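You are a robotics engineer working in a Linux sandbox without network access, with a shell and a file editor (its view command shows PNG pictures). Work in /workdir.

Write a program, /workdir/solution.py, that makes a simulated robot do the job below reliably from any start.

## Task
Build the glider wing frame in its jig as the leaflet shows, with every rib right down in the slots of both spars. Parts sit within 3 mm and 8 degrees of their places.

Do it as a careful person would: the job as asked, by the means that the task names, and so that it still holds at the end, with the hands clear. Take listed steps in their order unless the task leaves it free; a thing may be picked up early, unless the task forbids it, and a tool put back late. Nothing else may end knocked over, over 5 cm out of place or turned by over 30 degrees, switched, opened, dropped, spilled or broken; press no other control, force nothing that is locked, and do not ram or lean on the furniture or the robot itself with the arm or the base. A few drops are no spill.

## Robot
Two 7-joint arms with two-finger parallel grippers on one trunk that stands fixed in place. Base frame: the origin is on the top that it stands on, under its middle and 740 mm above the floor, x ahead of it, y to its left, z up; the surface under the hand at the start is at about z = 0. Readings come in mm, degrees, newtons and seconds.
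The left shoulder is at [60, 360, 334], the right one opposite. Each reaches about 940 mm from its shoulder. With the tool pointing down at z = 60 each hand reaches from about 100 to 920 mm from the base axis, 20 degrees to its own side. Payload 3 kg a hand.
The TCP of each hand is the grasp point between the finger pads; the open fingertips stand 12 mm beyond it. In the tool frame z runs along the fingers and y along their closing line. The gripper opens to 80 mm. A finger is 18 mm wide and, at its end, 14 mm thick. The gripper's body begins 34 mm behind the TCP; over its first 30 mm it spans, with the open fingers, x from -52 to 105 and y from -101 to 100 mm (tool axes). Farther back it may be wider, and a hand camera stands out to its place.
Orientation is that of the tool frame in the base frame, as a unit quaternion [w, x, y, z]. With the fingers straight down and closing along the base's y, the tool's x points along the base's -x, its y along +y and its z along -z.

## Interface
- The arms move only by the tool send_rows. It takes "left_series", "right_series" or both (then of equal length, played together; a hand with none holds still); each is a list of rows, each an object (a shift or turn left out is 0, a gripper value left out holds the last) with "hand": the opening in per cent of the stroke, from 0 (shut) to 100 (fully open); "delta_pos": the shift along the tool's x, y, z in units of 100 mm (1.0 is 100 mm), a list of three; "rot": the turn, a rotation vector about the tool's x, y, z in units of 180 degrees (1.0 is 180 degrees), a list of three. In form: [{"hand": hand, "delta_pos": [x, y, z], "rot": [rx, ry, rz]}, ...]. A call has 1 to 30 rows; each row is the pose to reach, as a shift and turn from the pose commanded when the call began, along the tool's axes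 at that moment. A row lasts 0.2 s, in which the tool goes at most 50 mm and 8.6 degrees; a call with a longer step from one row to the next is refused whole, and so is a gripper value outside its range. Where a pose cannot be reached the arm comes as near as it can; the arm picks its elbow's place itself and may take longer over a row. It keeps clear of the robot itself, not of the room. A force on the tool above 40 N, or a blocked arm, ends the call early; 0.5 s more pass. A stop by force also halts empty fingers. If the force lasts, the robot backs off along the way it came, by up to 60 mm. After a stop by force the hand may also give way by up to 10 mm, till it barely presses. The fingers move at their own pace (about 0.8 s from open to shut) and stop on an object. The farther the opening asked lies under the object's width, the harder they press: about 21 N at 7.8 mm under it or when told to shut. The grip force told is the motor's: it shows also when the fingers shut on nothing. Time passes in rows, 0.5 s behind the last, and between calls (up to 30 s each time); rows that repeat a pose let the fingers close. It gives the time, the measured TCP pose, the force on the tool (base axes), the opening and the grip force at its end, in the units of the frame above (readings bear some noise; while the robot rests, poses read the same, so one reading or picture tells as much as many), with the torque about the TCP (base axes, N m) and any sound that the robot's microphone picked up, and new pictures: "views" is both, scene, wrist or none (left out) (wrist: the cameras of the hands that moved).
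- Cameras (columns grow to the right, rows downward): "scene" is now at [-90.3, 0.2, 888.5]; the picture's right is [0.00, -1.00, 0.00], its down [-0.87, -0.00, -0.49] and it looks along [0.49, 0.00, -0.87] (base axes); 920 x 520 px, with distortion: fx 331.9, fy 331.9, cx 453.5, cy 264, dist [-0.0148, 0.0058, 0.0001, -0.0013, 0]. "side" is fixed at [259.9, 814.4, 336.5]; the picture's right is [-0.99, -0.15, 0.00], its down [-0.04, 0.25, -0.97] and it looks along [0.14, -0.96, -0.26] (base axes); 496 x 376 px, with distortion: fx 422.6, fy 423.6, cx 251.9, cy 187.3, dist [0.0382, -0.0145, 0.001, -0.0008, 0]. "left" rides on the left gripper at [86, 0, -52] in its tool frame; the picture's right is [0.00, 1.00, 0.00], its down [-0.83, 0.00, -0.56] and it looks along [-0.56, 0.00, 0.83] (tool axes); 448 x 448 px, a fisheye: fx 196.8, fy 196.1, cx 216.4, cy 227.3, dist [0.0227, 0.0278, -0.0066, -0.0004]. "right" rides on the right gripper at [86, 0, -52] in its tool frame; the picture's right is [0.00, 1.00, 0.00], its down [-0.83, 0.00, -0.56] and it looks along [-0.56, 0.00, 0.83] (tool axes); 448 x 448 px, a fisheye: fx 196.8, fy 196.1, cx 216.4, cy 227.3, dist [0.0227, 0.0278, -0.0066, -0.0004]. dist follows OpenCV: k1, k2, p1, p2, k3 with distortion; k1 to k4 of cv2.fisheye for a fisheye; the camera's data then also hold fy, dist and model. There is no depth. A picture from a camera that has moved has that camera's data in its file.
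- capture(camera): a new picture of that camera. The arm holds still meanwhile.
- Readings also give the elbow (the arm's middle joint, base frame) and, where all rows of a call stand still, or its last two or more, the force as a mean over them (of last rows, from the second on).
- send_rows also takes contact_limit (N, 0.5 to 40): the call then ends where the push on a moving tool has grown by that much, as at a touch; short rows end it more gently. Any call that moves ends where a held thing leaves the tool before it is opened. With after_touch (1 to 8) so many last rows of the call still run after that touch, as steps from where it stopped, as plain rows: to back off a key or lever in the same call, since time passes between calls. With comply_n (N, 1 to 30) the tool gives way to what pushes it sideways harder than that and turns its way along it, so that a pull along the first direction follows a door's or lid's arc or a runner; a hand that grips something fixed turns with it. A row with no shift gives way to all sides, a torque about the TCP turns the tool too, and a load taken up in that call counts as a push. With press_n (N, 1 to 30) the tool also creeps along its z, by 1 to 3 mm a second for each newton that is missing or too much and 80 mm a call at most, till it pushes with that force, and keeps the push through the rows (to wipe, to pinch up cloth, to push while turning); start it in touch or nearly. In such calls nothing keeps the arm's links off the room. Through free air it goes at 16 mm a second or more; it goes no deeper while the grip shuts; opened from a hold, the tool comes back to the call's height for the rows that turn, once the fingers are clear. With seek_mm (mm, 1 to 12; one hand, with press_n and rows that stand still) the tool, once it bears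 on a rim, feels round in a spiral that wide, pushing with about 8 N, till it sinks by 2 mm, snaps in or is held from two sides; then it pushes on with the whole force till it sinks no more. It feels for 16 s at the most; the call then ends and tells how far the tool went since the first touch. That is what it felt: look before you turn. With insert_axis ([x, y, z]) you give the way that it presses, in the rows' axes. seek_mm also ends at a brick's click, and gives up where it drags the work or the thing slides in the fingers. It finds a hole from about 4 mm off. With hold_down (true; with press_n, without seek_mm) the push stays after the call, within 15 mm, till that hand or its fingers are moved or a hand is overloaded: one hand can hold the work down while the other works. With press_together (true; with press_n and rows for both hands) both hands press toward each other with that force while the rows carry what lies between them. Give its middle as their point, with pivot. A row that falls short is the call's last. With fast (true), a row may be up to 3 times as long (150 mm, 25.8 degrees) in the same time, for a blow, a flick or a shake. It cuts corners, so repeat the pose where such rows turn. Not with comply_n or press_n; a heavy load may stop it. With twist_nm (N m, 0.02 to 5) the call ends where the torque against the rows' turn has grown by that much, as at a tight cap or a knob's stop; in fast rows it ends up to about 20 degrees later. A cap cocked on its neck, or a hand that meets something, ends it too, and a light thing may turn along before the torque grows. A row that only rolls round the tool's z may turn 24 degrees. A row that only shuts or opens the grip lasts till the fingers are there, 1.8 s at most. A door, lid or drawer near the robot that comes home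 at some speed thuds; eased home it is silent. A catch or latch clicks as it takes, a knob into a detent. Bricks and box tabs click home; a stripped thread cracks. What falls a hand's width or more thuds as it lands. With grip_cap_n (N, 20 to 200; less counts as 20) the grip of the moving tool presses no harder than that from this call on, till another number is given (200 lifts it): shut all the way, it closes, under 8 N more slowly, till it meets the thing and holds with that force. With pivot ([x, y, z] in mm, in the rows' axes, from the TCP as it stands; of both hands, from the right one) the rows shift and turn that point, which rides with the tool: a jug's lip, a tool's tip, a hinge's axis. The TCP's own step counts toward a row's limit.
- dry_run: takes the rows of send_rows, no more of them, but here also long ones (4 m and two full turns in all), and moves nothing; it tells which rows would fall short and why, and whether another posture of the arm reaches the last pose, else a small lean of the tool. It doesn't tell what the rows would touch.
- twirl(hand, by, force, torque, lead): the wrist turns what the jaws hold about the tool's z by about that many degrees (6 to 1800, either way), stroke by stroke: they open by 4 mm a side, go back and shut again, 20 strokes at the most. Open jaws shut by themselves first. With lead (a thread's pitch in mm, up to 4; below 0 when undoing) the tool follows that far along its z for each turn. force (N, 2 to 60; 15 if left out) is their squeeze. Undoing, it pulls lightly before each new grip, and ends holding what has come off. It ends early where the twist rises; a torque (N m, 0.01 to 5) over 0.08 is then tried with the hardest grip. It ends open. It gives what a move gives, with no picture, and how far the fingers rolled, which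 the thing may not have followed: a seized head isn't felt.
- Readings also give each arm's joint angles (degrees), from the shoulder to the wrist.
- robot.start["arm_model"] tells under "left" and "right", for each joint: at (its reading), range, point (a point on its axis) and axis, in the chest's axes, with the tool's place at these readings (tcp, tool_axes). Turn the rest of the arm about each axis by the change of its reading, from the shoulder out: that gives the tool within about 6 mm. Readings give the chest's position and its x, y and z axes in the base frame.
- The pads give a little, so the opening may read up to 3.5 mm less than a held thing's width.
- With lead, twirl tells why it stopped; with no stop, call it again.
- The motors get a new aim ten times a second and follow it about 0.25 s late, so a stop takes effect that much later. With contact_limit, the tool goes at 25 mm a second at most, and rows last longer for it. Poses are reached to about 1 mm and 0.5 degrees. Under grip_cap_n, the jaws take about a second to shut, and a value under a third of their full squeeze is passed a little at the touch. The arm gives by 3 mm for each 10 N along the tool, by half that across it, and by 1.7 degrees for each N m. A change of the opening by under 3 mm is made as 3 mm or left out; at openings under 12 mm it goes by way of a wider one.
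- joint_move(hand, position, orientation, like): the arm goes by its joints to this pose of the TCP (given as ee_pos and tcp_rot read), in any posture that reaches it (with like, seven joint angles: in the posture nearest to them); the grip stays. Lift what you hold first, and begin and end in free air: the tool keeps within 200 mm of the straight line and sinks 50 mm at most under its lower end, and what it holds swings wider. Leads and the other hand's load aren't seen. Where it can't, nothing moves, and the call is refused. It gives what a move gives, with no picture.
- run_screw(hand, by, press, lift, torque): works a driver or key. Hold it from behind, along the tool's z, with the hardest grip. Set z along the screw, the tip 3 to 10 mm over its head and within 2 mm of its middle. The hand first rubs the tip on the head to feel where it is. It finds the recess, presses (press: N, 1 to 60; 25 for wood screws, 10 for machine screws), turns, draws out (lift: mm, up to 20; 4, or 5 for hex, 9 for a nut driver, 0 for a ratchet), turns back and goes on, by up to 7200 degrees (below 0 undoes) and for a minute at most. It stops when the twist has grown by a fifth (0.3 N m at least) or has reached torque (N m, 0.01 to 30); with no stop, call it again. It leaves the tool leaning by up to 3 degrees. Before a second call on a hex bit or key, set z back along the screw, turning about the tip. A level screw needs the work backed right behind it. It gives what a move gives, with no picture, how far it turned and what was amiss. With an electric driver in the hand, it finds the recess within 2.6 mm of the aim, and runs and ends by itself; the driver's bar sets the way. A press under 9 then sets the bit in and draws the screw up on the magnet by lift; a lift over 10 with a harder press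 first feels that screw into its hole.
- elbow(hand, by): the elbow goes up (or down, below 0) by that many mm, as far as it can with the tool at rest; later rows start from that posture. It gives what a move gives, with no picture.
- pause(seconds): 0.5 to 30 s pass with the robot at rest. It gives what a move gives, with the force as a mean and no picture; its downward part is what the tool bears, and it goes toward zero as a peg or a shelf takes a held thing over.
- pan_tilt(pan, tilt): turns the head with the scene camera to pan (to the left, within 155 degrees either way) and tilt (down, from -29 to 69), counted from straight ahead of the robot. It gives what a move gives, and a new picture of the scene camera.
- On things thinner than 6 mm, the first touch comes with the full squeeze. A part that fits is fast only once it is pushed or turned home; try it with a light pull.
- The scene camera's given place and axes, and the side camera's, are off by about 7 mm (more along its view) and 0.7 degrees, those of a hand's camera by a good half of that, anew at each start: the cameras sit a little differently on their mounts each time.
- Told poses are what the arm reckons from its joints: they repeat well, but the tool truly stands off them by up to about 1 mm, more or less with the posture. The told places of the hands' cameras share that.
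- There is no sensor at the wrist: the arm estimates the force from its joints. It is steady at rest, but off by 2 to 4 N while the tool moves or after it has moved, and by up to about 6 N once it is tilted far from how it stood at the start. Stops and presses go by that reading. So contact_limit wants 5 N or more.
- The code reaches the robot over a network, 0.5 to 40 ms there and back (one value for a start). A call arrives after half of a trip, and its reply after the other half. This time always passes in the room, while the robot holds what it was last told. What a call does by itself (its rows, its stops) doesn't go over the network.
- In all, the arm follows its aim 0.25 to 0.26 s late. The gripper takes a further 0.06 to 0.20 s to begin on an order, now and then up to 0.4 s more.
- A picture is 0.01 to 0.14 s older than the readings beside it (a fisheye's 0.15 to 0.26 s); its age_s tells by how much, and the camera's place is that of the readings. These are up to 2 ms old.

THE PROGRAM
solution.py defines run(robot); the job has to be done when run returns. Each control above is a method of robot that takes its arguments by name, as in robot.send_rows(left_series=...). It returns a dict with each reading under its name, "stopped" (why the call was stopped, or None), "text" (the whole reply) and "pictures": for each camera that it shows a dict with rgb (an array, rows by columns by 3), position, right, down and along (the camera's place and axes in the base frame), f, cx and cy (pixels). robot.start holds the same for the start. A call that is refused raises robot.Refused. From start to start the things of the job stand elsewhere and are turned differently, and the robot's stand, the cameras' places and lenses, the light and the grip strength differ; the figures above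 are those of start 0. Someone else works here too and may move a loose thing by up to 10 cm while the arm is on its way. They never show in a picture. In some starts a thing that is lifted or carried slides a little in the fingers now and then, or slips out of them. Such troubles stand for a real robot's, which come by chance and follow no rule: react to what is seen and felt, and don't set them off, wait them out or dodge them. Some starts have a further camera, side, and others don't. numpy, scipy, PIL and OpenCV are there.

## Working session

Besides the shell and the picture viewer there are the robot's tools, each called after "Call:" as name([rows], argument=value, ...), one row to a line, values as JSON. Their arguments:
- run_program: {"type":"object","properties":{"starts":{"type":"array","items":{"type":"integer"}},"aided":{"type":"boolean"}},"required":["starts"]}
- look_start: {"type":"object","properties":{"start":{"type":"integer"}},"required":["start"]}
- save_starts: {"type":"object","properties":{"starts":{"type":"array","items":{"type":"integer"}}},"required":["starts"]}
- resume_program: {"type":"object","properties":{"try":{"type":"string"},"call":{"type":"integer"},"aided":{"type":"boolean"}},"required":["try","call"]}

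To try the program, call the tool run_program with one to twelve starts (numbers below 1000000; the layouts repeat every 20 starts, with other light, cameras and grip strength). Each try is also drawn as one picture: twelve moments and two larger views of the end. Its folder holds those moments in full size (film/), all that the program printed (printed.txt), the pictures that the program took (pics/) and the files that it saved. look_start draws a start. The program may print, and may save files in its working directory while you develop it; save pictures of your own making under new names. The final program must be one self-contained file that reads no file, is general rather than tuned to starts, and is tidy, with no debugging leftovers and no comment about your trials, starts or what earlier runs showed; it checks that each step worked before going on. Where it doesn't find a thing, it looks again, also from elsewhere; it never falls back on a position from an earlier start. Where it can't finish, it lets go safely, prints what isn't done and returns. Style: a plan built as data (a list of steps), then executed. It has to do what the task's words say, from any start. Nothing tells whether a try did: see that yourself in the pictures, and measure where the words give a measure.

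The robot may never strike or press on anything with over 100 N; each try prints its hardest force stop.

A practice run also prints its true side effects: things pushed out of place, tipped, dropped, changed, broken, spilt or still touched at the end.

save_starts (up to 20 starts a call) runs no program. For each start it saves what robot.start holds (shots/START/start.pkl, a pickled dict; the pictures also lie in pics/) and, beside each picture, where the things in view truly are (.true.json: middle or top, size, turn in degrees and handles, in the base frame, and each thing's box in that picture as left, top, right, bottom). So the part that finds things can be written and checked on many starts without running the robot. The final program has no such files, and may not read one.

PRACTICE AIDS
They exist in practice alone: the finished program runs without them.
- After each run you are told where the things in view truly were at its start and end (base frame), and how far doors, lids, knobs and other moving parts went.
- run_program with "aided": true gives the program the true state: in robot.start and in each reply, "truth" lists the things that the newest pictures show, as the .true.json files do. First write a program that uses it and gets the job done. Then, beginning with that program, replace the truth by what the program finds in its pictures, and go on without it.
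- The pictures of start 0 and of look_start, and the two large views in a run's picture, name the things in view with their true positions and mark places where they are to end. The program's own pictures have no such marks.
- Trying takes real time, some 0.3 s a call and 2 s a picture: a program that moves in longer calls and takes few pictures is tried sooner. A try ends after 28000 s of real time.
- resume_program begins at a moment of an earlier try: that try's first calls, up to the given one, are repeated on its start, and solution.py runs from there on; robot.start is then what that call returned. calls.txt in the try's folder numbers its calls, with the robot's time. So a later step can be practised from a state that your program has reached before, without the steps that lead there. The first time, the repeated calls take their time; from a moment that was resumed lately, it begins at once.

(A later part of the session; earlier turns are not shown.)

Call:
resume_program(try="058_start76", call=346, aided=true)

```text
start 76: the program ran to its end; ended at 653 s after 28 calls; force stops 0; side effects: none; picture: runs/067_start76/film.png
truly, at the start (base frame, mm): main spar middle [521.0, -55.0, 20.0], turned -90.0 degrees; rear spar middle [485.0, -55.0, 17.0], turned -90.0 degrees; wing rib middle [367.0, 290.0, 22.0], turned -90.0 degrees; wing rib middle [375.0, 245.0, 24.0], turned -90.0 degrees; wing rib middle [371.0, 200.0, 23.0], turned -90.0 degrees; wing rib middle [371.0, -310.0, 23.0], turned -90.0 degrees; wing rib middle [367.0, -355.0, 22.0], turned -90.0 degrees; wing rib middle [375.0, -400.0, 24.0], turned -90.0 degrees; carbon tube middle [449.0, -55.0, 14.0], turned -90.0 degrees; servo saddle middle [446.0, -261.0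, 20.0], turned 1.0 degrees; leaflet middle [647.0, -55.0, 133.0], turned -90.0 degrees; balsa carton middle [500.0, 420.0, 30.0], turned 0.0 degrees; film carton middle [500.0, -530.0, 30.0], turned -180.0 degrees
truly, at the end (base frame, mm): main spar middle [589.0, 278.0, 38.0], turned 45.0 degrees; rear spar middle [317.0, -55.0, 16.0], turned -90.0 degrees; wing rib middle [367.0, 290.0, 22.0], turned -90.0 degrees; wing rib middle [375.0, 245.0, 24.0], turned -90.0 degrees; wing rib middle [371.0, 200.0, 23.0], turned -90.0 degrees; wing rib middle [371.0, -310.0, 23.0], turned -90.0 degrees; wing rib middle [367.0, -355.0, 22.0], turned -90.0 degrees; wing rib middle [375.0, -400.0, 24.0], turned -90.0 degrees; carbon tube middle [449.0, -55.0, 14.0], turned -90.0 degrees; servo saddle middle [446.0, -261.0, 20.0], turned 1.0 degrees; balsa carton middle [500.0, 420.0, 30.0], turned 0.0 degrees; film carton middle [500.0, -530.0, 30.0], turned -180.0 degrees; leaflet middle [650.0, -54.0, 133.0], turned -90.0 degrees; clip-in motor middle [524.0, 666.0, 35.0], turned -90.0 degrees
main spar into the jig: on purpose
main spar into the jig: the left hand did not arrive (out of reach)
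main spar into the jig: the left hand did not arrive (out of reach)
main spar into the jig: the left hand did not arrive (out of reach)
main spar into the jig: the left hand did not arrive (out of reach)
main spar into the jig: the left hand did not arrive (out of reach)
main spar into the jig: the left hand did not arrive (out of reach)
main spar into the jig: the left hand did not arrive (out of reach)
main spar into the jig: the left hand did not arrive (out of reach)
main spar into the jig: the left hand did not arrive (out of reach)
main spar into the jig: the left hand did not arrive (out of reach)
main spar into the jig: the left hand did not arrive (out of reach)
Not done: main spar into the jig; right orange rib into both spars; left orange rib into both spars; right white rib into both spars; left white rib into both spars; right blue rib into both spars; left blue rib into both spars; every rib right down; carbon tube into the notches; servo saddle astride the rear spar
```

```bash
cd /workdir && cut -c1-300 runs/067_start76/log.txt; cut -c1-220 runs/067_start76/trace.txt; cat runs/067_start76/calls.txt | tail -30 | tr '\n' ';'
```

```text
   0.0   bias [0.36 0.16 0.15] mount [ 84.2  -1.3 -45.9][-34.1  -0.1  90.2]
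   0.0 held [295.32 -76.29  97.31] [[-0.02, -0.37, 0.93], [1.0, -0.0, 0.02], [-0.0, 0.93, 0.37]]
   0.0 STEP main spar into the jig call 0 cpu 1
   0.0 TROUBLE on purpose
   0.0     grasp ('[599.4 285.1  20.2][ 8.  -0.  45.4]', 22)
 628.2    !! moved main spar [295.0, -77.0, 98.0] -89.0 -> [383.0, -50.0, 99.0] -68.0 70
 629.4    !! moved main spar [383.0, -50.0, 99.0] -68.0 -> [464.0, -4.0, 97.0] -47.0 73
 630.5    !! moved main spar [464.0, -4.0, 97.0] -47.0 -> [516.0, 55.0, 128.0] -29.0 78
 630.5    !! moved leaflet [647.0, -55.0, 133.0] -90.0 -> [650.0, -54.0, 133.0] -90.0 0
 631.7    !! moved main spar [516.0, 55.0, 128.0] -29.0 -> [548.0, 122.0, 149.0] -8.0 83
 632.8    !! moved main spar [548.0, 122.0, 149.0] -8.0 -> [571.0, 188.0, 144.0] 15.0 87
 633.9    !! moved main spar [571.0, 188.0, 144.0] 15.0 -> [581.0, 252.0, 127.0] 38.0 89
 634.7    !! moved main spar [581.0, 252.0, 127.0] 38.0 -> [582.0, 269.0, 122.0] 45.0 90
 636.1    !! moved main spar [582.0, 269.0, 122.0] 45.0 -> [582.0, 270.0, 101.0] 45.0 90
 637.0    !! moved main spar [582.0, 270.0, 101.0] 45.0 -> [582.0, 270.0, 98.0] 45.0 90
 637.9    !! moved main spar [582.0, 270.0, 98.0] 45.0 -> [582.0, 269.0, 95.0] 45.0 90
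 638.8    !! moved main spar [582.0, 269.0, 95.0] 45.0 -> [581.0, 269.0, 92.0] 45.0 90
 640.7    !! moved main spar [581.0, 269.0, 92.0] 45.0 -> [583.0, 271.0, 87.0] 45.0 90
 641.6     press 483,171 -> 5.0 | 11.3/-0 8.6/0 5.5/2 5.5/8 5.0/9 5.8/-0 | xy [-0.02 -0.08]
 643.1    !! moved main spar [583.0, 271.0, 87.0] 45.0 -> [589.0, 278.0, 38.0] 45.0 79
 644.4   ASIDE [604.4 279.5  53.2][  89.9    0.1 -134.7] call 16
 645.4    ## call 17 None ['left hand out of reach, approached as far as the arm can: row 2 (row 2: joint 5, 6 at its end (1 is at the shoulder); short by 23.0 mm and 5.0 degrees)']
 645.4 TROUBLE the left hand did not arrive (out of reach)
 646.1    ## call 18 None ['left hand out of reach, approached as far as the arm can: row 1 (row 1: joint 5, 6 at its end (1 is at the shoulder); short by 21.0 mm and 4.0 degrees)']
 646.1 TROUBLE the left hand did not arrive (out of reach)
 646.9    ## call 19 None ['left hand out of reach, approached as far as the arm can: row 1 (row 1: joint 5, 6 at its end (1 is at the shoulder); short by 21.0 mm and 4.0 degrees)']
 646.9 TROUBLE the left hand did not arrive (out of reach)
 647.6    ## call 20 None ['left hand out of reach, approached as far as the arm can: row 1 (row 1: joint 5, 6 at its end (1 is at the shoulder); short by 24.0 mm and 5.0 degrees)']
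 647.6 TROUBLE the left hand did not arrive (out of reach)
 648.5    ## call 21 None ['left hand out of reach, approached as far as the arm can: row 1 (row 1: joint 5, 6 at its end (1 is at the shoulder); short by 23.0 mm and 4.0 degrees)']
 648.5 TROUBLE the left hand did not arrive (out of reach)
 649.2    ## call 22 None ['left hand out of reach, approached as far as the arm can: row 1 (row 1: joint 5, 6 at its end (1 is at the shoulder); short by 26.0 mm and 5.0 degrees)']
 649.2 TROUBLE the left hand did not arrive (out of reach)
 650.0    ## call 23 None ['left hand out of reach, approached as far as the arm can: row 1 (row 1: joint 5, 6 at its end (1 is at the shoulder); short by 25.0 mm and 5.0 degrees)']
 650.0 TROUBLE the left hand did not arrive (out of reach)
 650.7    ## call 24 None ['left hand out of reach, approached as far as the arm can: row 1 (row 1: joint 5, 6 at its end (1 is at the shoulder); short by 32.0 mm and 6.0 degrees)']
 650.7 TROUBLE the left hand did not arrive (out of reach)
 651.4    ## call 25 None ['left hand out of reach, approached as far as the arm can: row 1 (row 1: joint 5, 6 at its end (1 is at the shoulder); short by 31.0 mm and 6.0 degrees)']
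 651.4 TROUBLE the left hand did not arrive (out of reach)
 652.2    ## call 26 None ['left hand out of reach, approached as far as the arm can: row 1 (row 1: joint 5, 6 at its end (1 is at the shoulder); short by 30.0 mm and 6.0 degrees)']
 652.2 TROUBLE the left hand did not arrive (out of reach)
 652.9    ## call 27 None ['left hand out of reach, approached as far as the arm can: row 1 (row 1: joint 5, 6 at its end (1 is at the shoulder); short by 30.0 mm and 6.0 degrees)']
 652.9 TROUBLE the left hand did not arrive (out of reach)
 652.9 END cpu 1
1 left 628.2 [319.3, 100.5, 97.3] [0.227, 0.558, 0.797, 0.048] elbow [51.9, 194.9, 615.1] [118.1, 20.3, -58.6, 147.8, 162.2, -0.5, -167.8] [2.5, 0.4, 1.9] 18.9
2 left 629.4 [350.1, 113.1, 87.6] [0.223, 0.397, 0.889, 0.053] elbow [67.0, 169.0, 599.1] [107.5, 25.0, -51.4, 143.3, 160.6, -3.3, -147.0] [2.4, 1.2, 1.1] 18.9
3 left 630.5 [380.7, 126.4, 78.5] [0.211, 0.222, 0.95, 0.055] elbow [102.3, 155.1, 584.9] [93.9, 27.9, -42.7, 137.4, 160.4, -8.0, -130.2] [1.4, 0.9, 0.4] 18.9
4 left 631.7 [411.7, 140.1, 69.6] [0.19, 0.037, 0.979, 0.057] elbow [148.0, 152.1, 569.9] [79.0, 30.9, -34.5, 129.7, 164.8, -14.3, -119.9] [2.2, 2.1, 0.8] 18.9
5 left 632.8 [442.1, 152.9, 60.2] [0.161, -0.148, 0.974, 0.053] elbow [198.1, 164.2, 555.0] [62.9, 33.6, -24.1, 121.8, 164.9, -20.8, -105.7] [1.3, 0.0, 1.4] 18.9
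6 left 633.9 [472.3, 167.1, 50.6] [0.133, -0.325, 0.935, 0.05] elbow [245.1, 183.1, 537.2] [48.7, 37.4, -15.1, 113.5, 164.9, -27.1, -91.5] [0.2, 0.5, 0.4] 18.9
7 left 634.7 [483.4, 171.2, 48.0] [0.121, -0.382, 0.915, 0.051] elbow [260.9, 191.1, 527.9] [43.8, 39.1, -11.9, 110.0, 164.9, -29.8, -86.9] [0.1, 2.2, -0.5] 18.9
8 left 636.1 [483.4, 171.4, 27.0] [0.121, -0.382, 0.915, 0.051] elbow [272.1, 192.0, 517.1] [40.3, 41.3, -6.6, 109.7, 157.4, -28.6, -79.4] [1.0, 0.8, 0.4] 18.9
9 left 637.0 [483.3, 171.6, 24.1] [0.121, -0.382, 0.915, 0.051] elbow [276.2, 196.1, 515.8] [38.3, 41.5, -3.7, 110.0, 153.4, -28.8, -75.7] [1.0, 0.8, 0.2] 18.9
10 left 637.9 [483.4, 171.0, 21.4] [0.121, -0.382, 0.915, 0.051] elbow [280.0, 200.0, 515.1] [36.4, 41.8, -1.0, 110.3, 149.5, -29.1, -72.0] [1.7, 0.2, 0.5] 18.9
11 left 638.8 [482.7, 170.9, 18.3] [0.121, -0.382, 0.915, 0.051] elbow [280.0, 198.1, 513.0] [36.6, 42.1, -1.0, 110.3, 149.3, -28.8, -71.7] [0.9, 0.6, 2.0] 18.9
12 left 639.8 [482.8, 171.0, 18.3] [0.121, -0.382, 0.915, 0.051] elbow [280.0, 198.1, 513.0] [36.6, 42.1, -1.1, 110.4, 149.3, -28.7, -71.6] [0.4, 1.6, 8.0] 18.9
13 left 640.7 [483.1, 171.1, 17.8] [0.121, -0.382, 0.915, 0.051] elbow [281.0, 199.1, 512.9] [36.5, 42.2, -0.9, 110.2, 149.3, -28.8, -71.7] [0.8, -0.2, 9.1] 18.9
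14 left 641.6 [483.0, 171.0, 18.6] [0.121, -0.382, 0.915, 0.051] elbow [280.1, 199.0, 513.0] [36.5, 42.1, -0.9, 110.3, 149.1, -28.9, -71.5] [2.0, 0.7, 0.0] 18.9
15 left 643.1 [482.9, 171.0, 18.6] [0.121, -0.382, 0.915, 0.051] elbow [280.1, 199.0, 513.0] [36.5, 42.1, -0.9, 110.3, 149.1, -28.9, -71.5] [2.0, 0.6, 0.1] 34.8
16 left 644.4 [482.9, 170.8, 63.3] [0.121, -0.382, 0.915, 0.051] elbow [269.9, 217.2, 540.0] [33.6, 36.3, 2.0, 112.0, 149.4, -33.0, -73.5] [2.3, 0.4, -0.6] 34.8
17 left 645.4 [489.1, 193.8, 99.7] [0.101, -0.313, 0.944, 0.04] elbow [256.0, 237.0, 565.0] [34.1, 30.5, -5.7, 113.3, 163.6, -32.9, -100.5] [1.7, 0.5, -0.2] 34.8
18 left 646.1 [489.0, 199.9, 107.0] [0.1, -0.297, 0.949, 0.034] elbow [254.0, 247.0, 571.0] [31.9, 28.8, -4.3, 114.5, 163.4, -32.6, -103.4] [1.4, -0.2, 0.5] 34.8
19 left 646.9 [490.3, 205.4, 114.8] [0.099, -0.28, 0.955, 0.028] elbow [251.8, 256.1, 577.0] [29.6, 27.3, -2.9, 115.2, 163.4, -32.5, -106.6] [1.5, 0.4, 0.7] 34.8
20 left 647.6 [490.5, 212.1, 121.7] [0.096, -0.26, 0.961, 0.023] elbow [249.9, 265.9, 582.0] [26.7, 25.9, -1.1, 116.0, 163.7, -32.6, -110.6] [2.0, -0.1, 0.8] 34.8
21 left 648.5 [491.0, 217.3, 129.4] [0.095, -0.244, 0.965, 0.018] elbow [247.0, 274.2, 587.9] [24.4, 24.4, 0.4, 116.8, 163.9, -32.6, -113.8] [1.3, -0.9, -0.5] 34.8
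22 left 649.2 [491.3, 219.4, 133.4] [0.095, -0.235, 0.967, 0.017] elbow [246.1, 278.2, 589.9] [23.6, 23.8, 0.9, 117.0, 163.9, -32.8, -115.2] [2.2, 0.0, -0.4] 34.8
23 left 650.0 [491.7, 222.3, 136.4] [0.094, -0.227, 0.969, 0.012] elbow [244.1, 283.0, 592.1] [21.9, 23.1, 1.9, 117.4, 164.5, -32.6, -117.5] [2.4, 1.1, -1.7] 34.8
24 left 650.7 [492.0, 224.8, 139.1] [0.094, -0.223, 0.97, 0.012] elbow [243.0, 284.8, 594.0] [21.2, 22.6, 2.3, 117.5, 164.6, -32.8, -118.4] [1.9, 1.3, -1.6] 34.8
25 left 651.4 [491.9, 227.5, 141.5] [0.092, -0.214, 0.972, 0.006] elbow [242.9, 291.0, 596.0] [19.2, 22.1, 3.7, 117.9, 164.8, -32.7, -120.3] [1.7, -0.4, -1.1] 34.8
26 left 652.2 [492.0, 229.2, 144.0] [0.092, -0.206, 0.974, 0.006] elbow [241.0, 294.1, 596.8] [18.2, 21.7, 4.4, 118.1, 164.8, -32.7, -121.7] [1.4, 0.5, -1.0] 34.8
27 left 652.9 [492.5, 231.3, 147.0] [0.093, -0.202, 0.975, 0.005] elbow [240.1, 296.0, 598.9] [17.4, 21.2, 5.0, 118.2, 164.8, -33.0, -122.5] [1.4, 0.0, -0.9] 34.8
344 623.5 s send_rows;345 624.8 s joint_move;346 626.5 s send_rows;347 628.2 s send_rows;348 629.4 s send_rows;349 630.5 s send_rows;350 631.7 s send_rows;351 632.8 s send_rows;352 633.9 s send_rows;353 634.7 s send_rows;354 636.1 s send_rows;355 637.0 s send_rows;356 637.9 s send_rows;357 638.8 s send_rows;358 639.8 s send_rows;359 640.7 s send_rows;360 641.6 s send_rows;361 643.1 s send_rows;362 644.4 s send_rows;363 645.4 s send_rows;364 646.1 s send_rows;365 646.9 s send_rows;366 647.6 s send_rows;367 648.5 s send_rows;368 649.2 s send_rows;369 650.0 s send_rows;370 650.7 s send_rows;371 651.4 s send_rows;372 652.2 s send_rows;373 652.9 s send_rows;
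```

View /workdir/runs/067_start76/film.png

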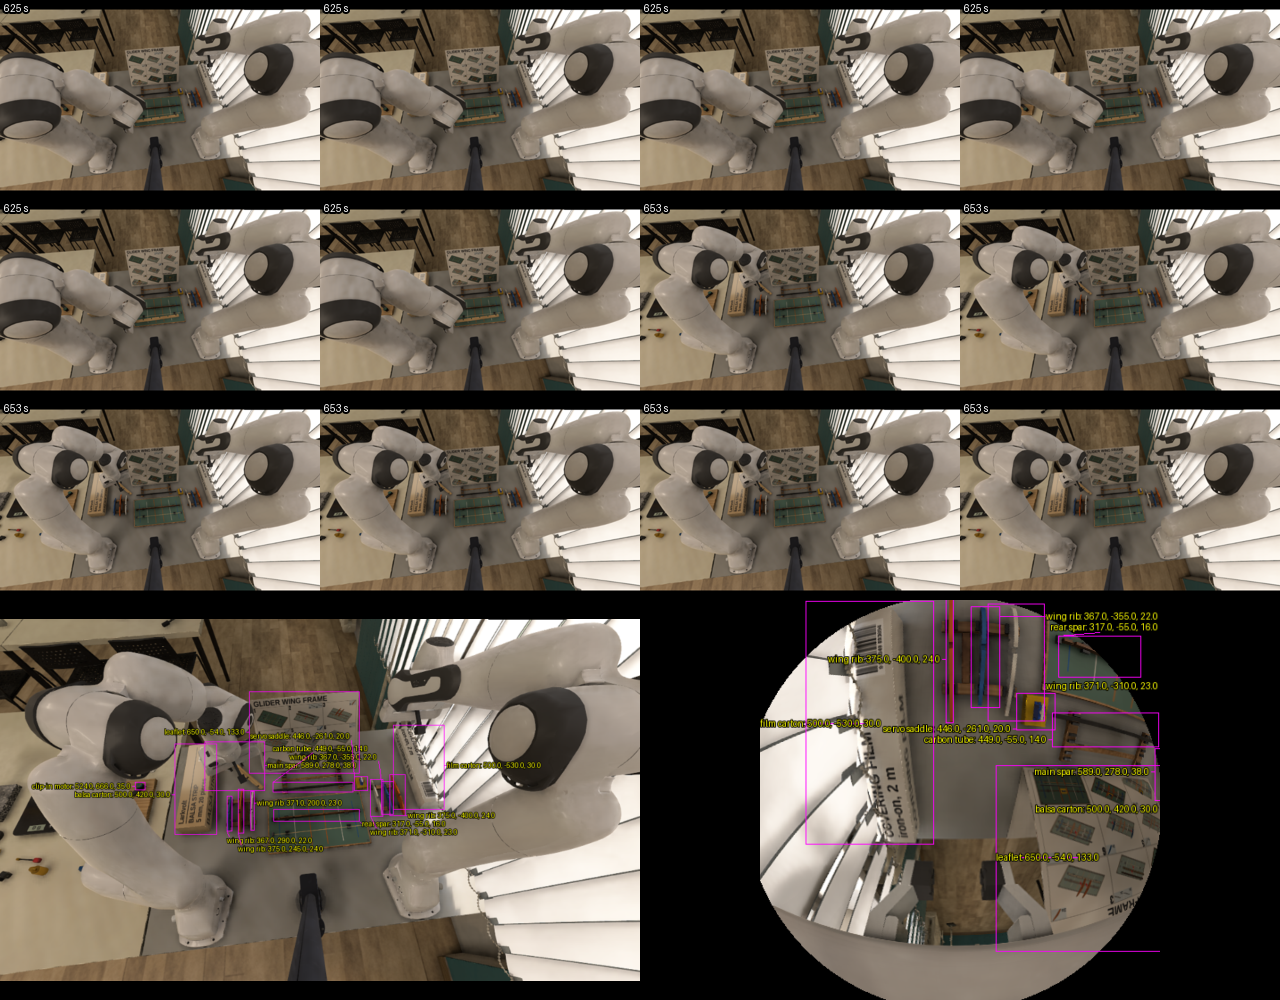

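```bash
cd /workdir && ls src dev && wc -l src/* && cat src/a_geometry.py
```

```text
dev:
base.py
cal0.py
cc.py
colstat.py
core.py
dv.py
e20.py
e24.py
e28.py
fake.py
he0L.pkl
he0left.pkl
he0right.pkl
lib0.py
lib1.py
log.py
mk.py
o_76.py
o_76b.py
o_data.py
o_deep.py
o_drop.py
o_hand.py
o_sad.py
o_slide.py
poses048.pkl
prof.py
prof2.py
res.py
t1.py
t10.py
t11.py
t12.py
t13.py
t14.py
t15.py
t16.py
t17.py
t18.py
t19.py
t2.py
t20.py
t21.py
t22.py
t23.py
t24.py
t25.py
t26.py
t27.py
t28.py
t29.py
t3.py
t30.py
t31.py
t32.py
t33.py
t34.py
t35.py
t36.py
t37.py
t38.py
t39.py
t4.py
t40.py
t41.py
t42.py
t43.py
t44.py
t45.py
t46.py
t47.py
t5.py
t6.py
t7.py
t8.py
t9.py
t_find.py
t_sad.py
tr.py
viz.py
vz.py
x1.py
xp.py

src:
a_geometry.py
b_vision.py
c_kit.py
d_arm.py
e_bench.py
f_plan.py
  203 src/a_geometry.py
  331 src/b_vision.py
  212 src/c_kit.py
  171 src/d_arm.py
  709 src/e_bench.py
   54 src/f_plan.py
 1680 total
"""Builds the glider wing frame in its jig: spars, ribs, carbon tube and servo saddle, in the leaflet's order.

The head's camera finds the jig, the leaflet and the parts. The hands' cameras, calibrated on the jig's printed lines, measure each
part before it is gripped and again over its seat. Parts go in by feel, and each is checked in its seat. A part that was moved or
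has slipped out of the fingers is looked for again and, if need be, stood up. The steps are listed in PLAN, at the end of the file.
"""
import contextlib
import copy
import itertools
from dataclasses import dataclass

import cv2
import numpy as np
from scipy.ndimage import gaussian_filter1d
from scipy.optimize import least_squares
from scipy.spatial import ConvexHull
from scipy.spatial.transform import Rotation
from scipy.stats import qmc

# ---------------------------------------------------------------- geometry (mm, degrees)

X, Y, Z = np.eye(3)


def turn(axis, degrees):
    return Rotation.from_rotvec(np.radians(degrees) * np.asarray(axis, float)).as_matrix()


def unit(v):
    return v / (np.linalg.norm(v, axis=-1, keepdims=True) + 1e-12)


def dot(a, b):
    return np.einsum('...i,...i', a, b)


def ramp(value, low, high):
    return np.clip((value - low) / (high - low), 0, 1)


class Pose:
    """A rigid motion: first the turn R, then the shift p."""

    def __init__(self, p=(0, 0, 0), R=np.eye(3)):
        self.p, self.R = np.array(p, float), np.array(R, float)

    def __call__(self, points):
        return np.asarray(points, float) @ self.R.T + self.p

    def __mul__(self, other):
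        return Pose(self(other.p), self.R @ other.R)

    def inv(self):
        return Pose(-self.R.T @ self.p, self.R.T)

    def shifted(self, by):
        return Pose(self.p + by, self.R)

    def nudged(self, step):
        """Moved along and about its own axes: three shifts, three turns."""
        return self * Pose(step[:3], Rotation.from_rotvec(np.radians(step[3:6])).as_matrix())

    def to(self, other):
        """The step for nudged() that leads to the other pose."""
        d = self.inv() * other
        return np.r_[d.p, np.degrees(Rotation.from_matrix(d.R).as_rotvec())]

    def off(self, other):
        """Distance and angle to the other pose."""
        return np.linalg.norm(self.to(other).reshape(2, 3), axis=1)

    @property
    def yaw(self):
        return float(np.degrees(np.arctan2(self.R[1, 0], self.R[0, 0])))


class Prism:
    """An outline in its frame's x-z plane (counter-clockwise), drawn out along y from y0 to y1."""

    def __init__(self, outline, y0, y1, frame=Pose()):
        self.outline, self.frame = np.array(outline, float), frame
        self.low = np.insert(self.outline.min(0), 1, y0)
        self.high = np.insert(self.outline.max(0), 1, y1)
        self.hull = ConvexHull(self.outline).equations
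        self.mask = np.zeros(np.ceil((self.high - self.low)[::-2] * 4 + 9).astype(int), np.uint8)
        cv2.fillPoly(self.mask, [np.round((self.outline - self.low[::2] + 1) * 64).astype(np.int32)], 1, shift=4)
        self.mask = cv2.erode(self.mask, np.ones((3, 3), np.uint8))

    def blocks(self, start, end):
        """Which of the sight lines from the points start to the point end pass through it."""
        way = np.where(np.abs(end - start) < 1e-6, 1e-6, end - start)
        a, b = (self.low + 0.2 - start) / way, (self.high - 0.2 - start) / way
        enter, leave = np.minimum(a, b).max(1).clip(0), np.maximum(a, b).min(1).clip(None, 1)
        hit = enter < leave
        if hit.any():
            t = enter[hit, None] + (leave - enter)[hit, None] * np.linspace(0, 1, 24)
            inside = start[hit, None] + way[hit, None] * t[..., None]
            cell = np.round((inside - self.low + 1) * 4).astype(int)
            hit[hit] = self.mask[cell[..., 2], cell[..., 0]].any(1)
        return hit

    def edges(self, spacing):
        """Rows of a point on an edge, the edge's direction and the normals of its two faces; and a weight for each row.

        A long straight edge weighs no more than one of 16 points.
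        """
        corners = np.insert(self.outline, 1, 0, axis=1)
        sides = np.roll(corners, -1, 0) - corners
        normals = np.cross(Y, unit(sides))
        y0, y1 = self.low[1], self.high[1]
        edges = []
        for corner, side, normal, before in zip(corners, sides, normals, np.roll(normals, 1, 0)):
            n = int(round(np.linalg.norm(side) / spacing))
            edges += [[(corner + (i + 0.5) / n * side + y * Y, unit(side), normal, s * Y) for i in range(n)]
                      for y, s in ((y0, -1), (y1, 1))]
            n = max(int(12.5 / spacing), int(round((y1 - y0) / spacing)), 1)
            edges.append([(corner + y * Y, Y, normal, before) for y in np.linspace(y0, y1, n + 2)[1:-1]])
        rows = np.array([row for edge in edges for row in edge]) @ self.frame.R.T
        rows[:, 0] += self.frame.p
        return rows, [min(1, 16 / len(edge)) for edge in edges for _ in edge]

    def skin(self, spacing):
        """Points spread evenly over the surface, and the normals there."""
        def spread(width, height):
            return qmc.Halton(2, scramble=False).random(int(width * height / spacing**2)) * (width, height)

        size, corners = self.high - self.low, np.insert(np.r_[self.outline, self.outline[:1]], 1, 0, axis=1)
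        sides = np.diff(corners, axis=0)
        begins = np.r_[0, np.cumsum(np.linalg.norm(sides, axis=1))]
        rows = [((self.low[0] + x, y, self.low[2] + z), s * Y) for x, z in spread(*size[::2])
                if self.mask[int(4 * z + 4.5), int(4 * x + 4.5)] for y, s in ((self.low[1], -1), (self.high[1], 1))]
        for way, y in spread(begins[-1], size[1]):
            n = np.searchsorted(begins, way, side='right') - 1
            rows.append((corners[n] + (way - begins[n]) * unit(sides[n]) + (self.low[1] + y) * Y, np.cross(Y, unit(sides[n]))))
        points, normals = np.array(rows).transpose(1, 0, 2)
        return self.frame(points), normals @ self.frame.R.T


def box(x0, x1, y0, y1, z0, z1, frame=Pose()):
    return Prism([(x0, z0), (x1, z0), (x1, z1), (x0, z1)], y0, y1, frame)


class Shape:
    """A body made of prisms, with points along its edges."""

    def __init__(self, *prisms, spacing=2.5):
        self.prisms = prisms
        rows, self.weight = map(np.concatenate, zip(*[prism.edges(spacing) for prism in prisms]))
        self.points, self.along, self.face_a, self.face_b = rows.transpose(1, 0, 2)

    def lengthwise(self):
        """The shape for a view along it: edges that run with the view, close to its middle, do not count."""
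        return self.weighted((np.abs(self.along[:, 1]) > 0.9) | (np.abs(self.points[:, 1]) > 10))

    def crosswise(self):
        """The shape with more weight on its slots and ends, which tell which way round it lies."""
        return self.weighted(1 + 2 * (np.abs(self.along[:, 0]) < 0.5))

    def weighted(self, factors):
        shape = copy.copy(self)
        shape.weight = self.weight * factors
        return shape


def joined(bodies):
    """One shape made of the bodies, a list of (shape, pose)."""
    return Shape(*[Prism(p.outline, p.low[1], p.high[1], pose * p.frame) for shape, pose in bodies for p in shape.prisms])


def hidden(points, eye, bodies):
    """Which points are hidden from the eye by the bodies."""
    out = np.zeros(len(points), bool)
    for shape, pose in bodies:
        for prism in shape.prisms:
            back = (pose * prism.frame).inv()
            out |= prism.blocks(back(points), back(eye))
    return out


def clearance(points, bodies):
    """About the least distance from the points to the hulls of the bodies' prisms; below 0 where they overlap."""
    least = np.inf
    for shape, pose in bodies:
        for prism in shape.prisms:
            local = (pose * prism.frame).inv()(points)
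            beyond = np.maximum(prism.low - local, local - prism.high)
            to_box = np.linalg.norm(beyond.clip(0), axis=1) + beyond.max(1).clip(None, 0)
            if to_box.min() < least:
                least = min(least, np.maximum(to_box, (local[:, ::2] @ prism.hull[:, :2].T + prism.hull[:, 2]).max(1)).min())
    return least


def between(start, end, pace, turn_pace):
    """Evenly spaced poses from start (left out) to end, at most pace and turn_pace apart."""
    step = start.to(end)
    count = int(np.ceil(max(*(start.off(end) / (pace, turn_pace)), 1)))
    return [start.nudged(step * (n + 1) / count) for n in range(count)]


def path(start, goals, pace, turn_pace):
    return [pose for a, b in zip((start, *goals), goals) for pose in between(a, b, pace, turn_pace)]
```

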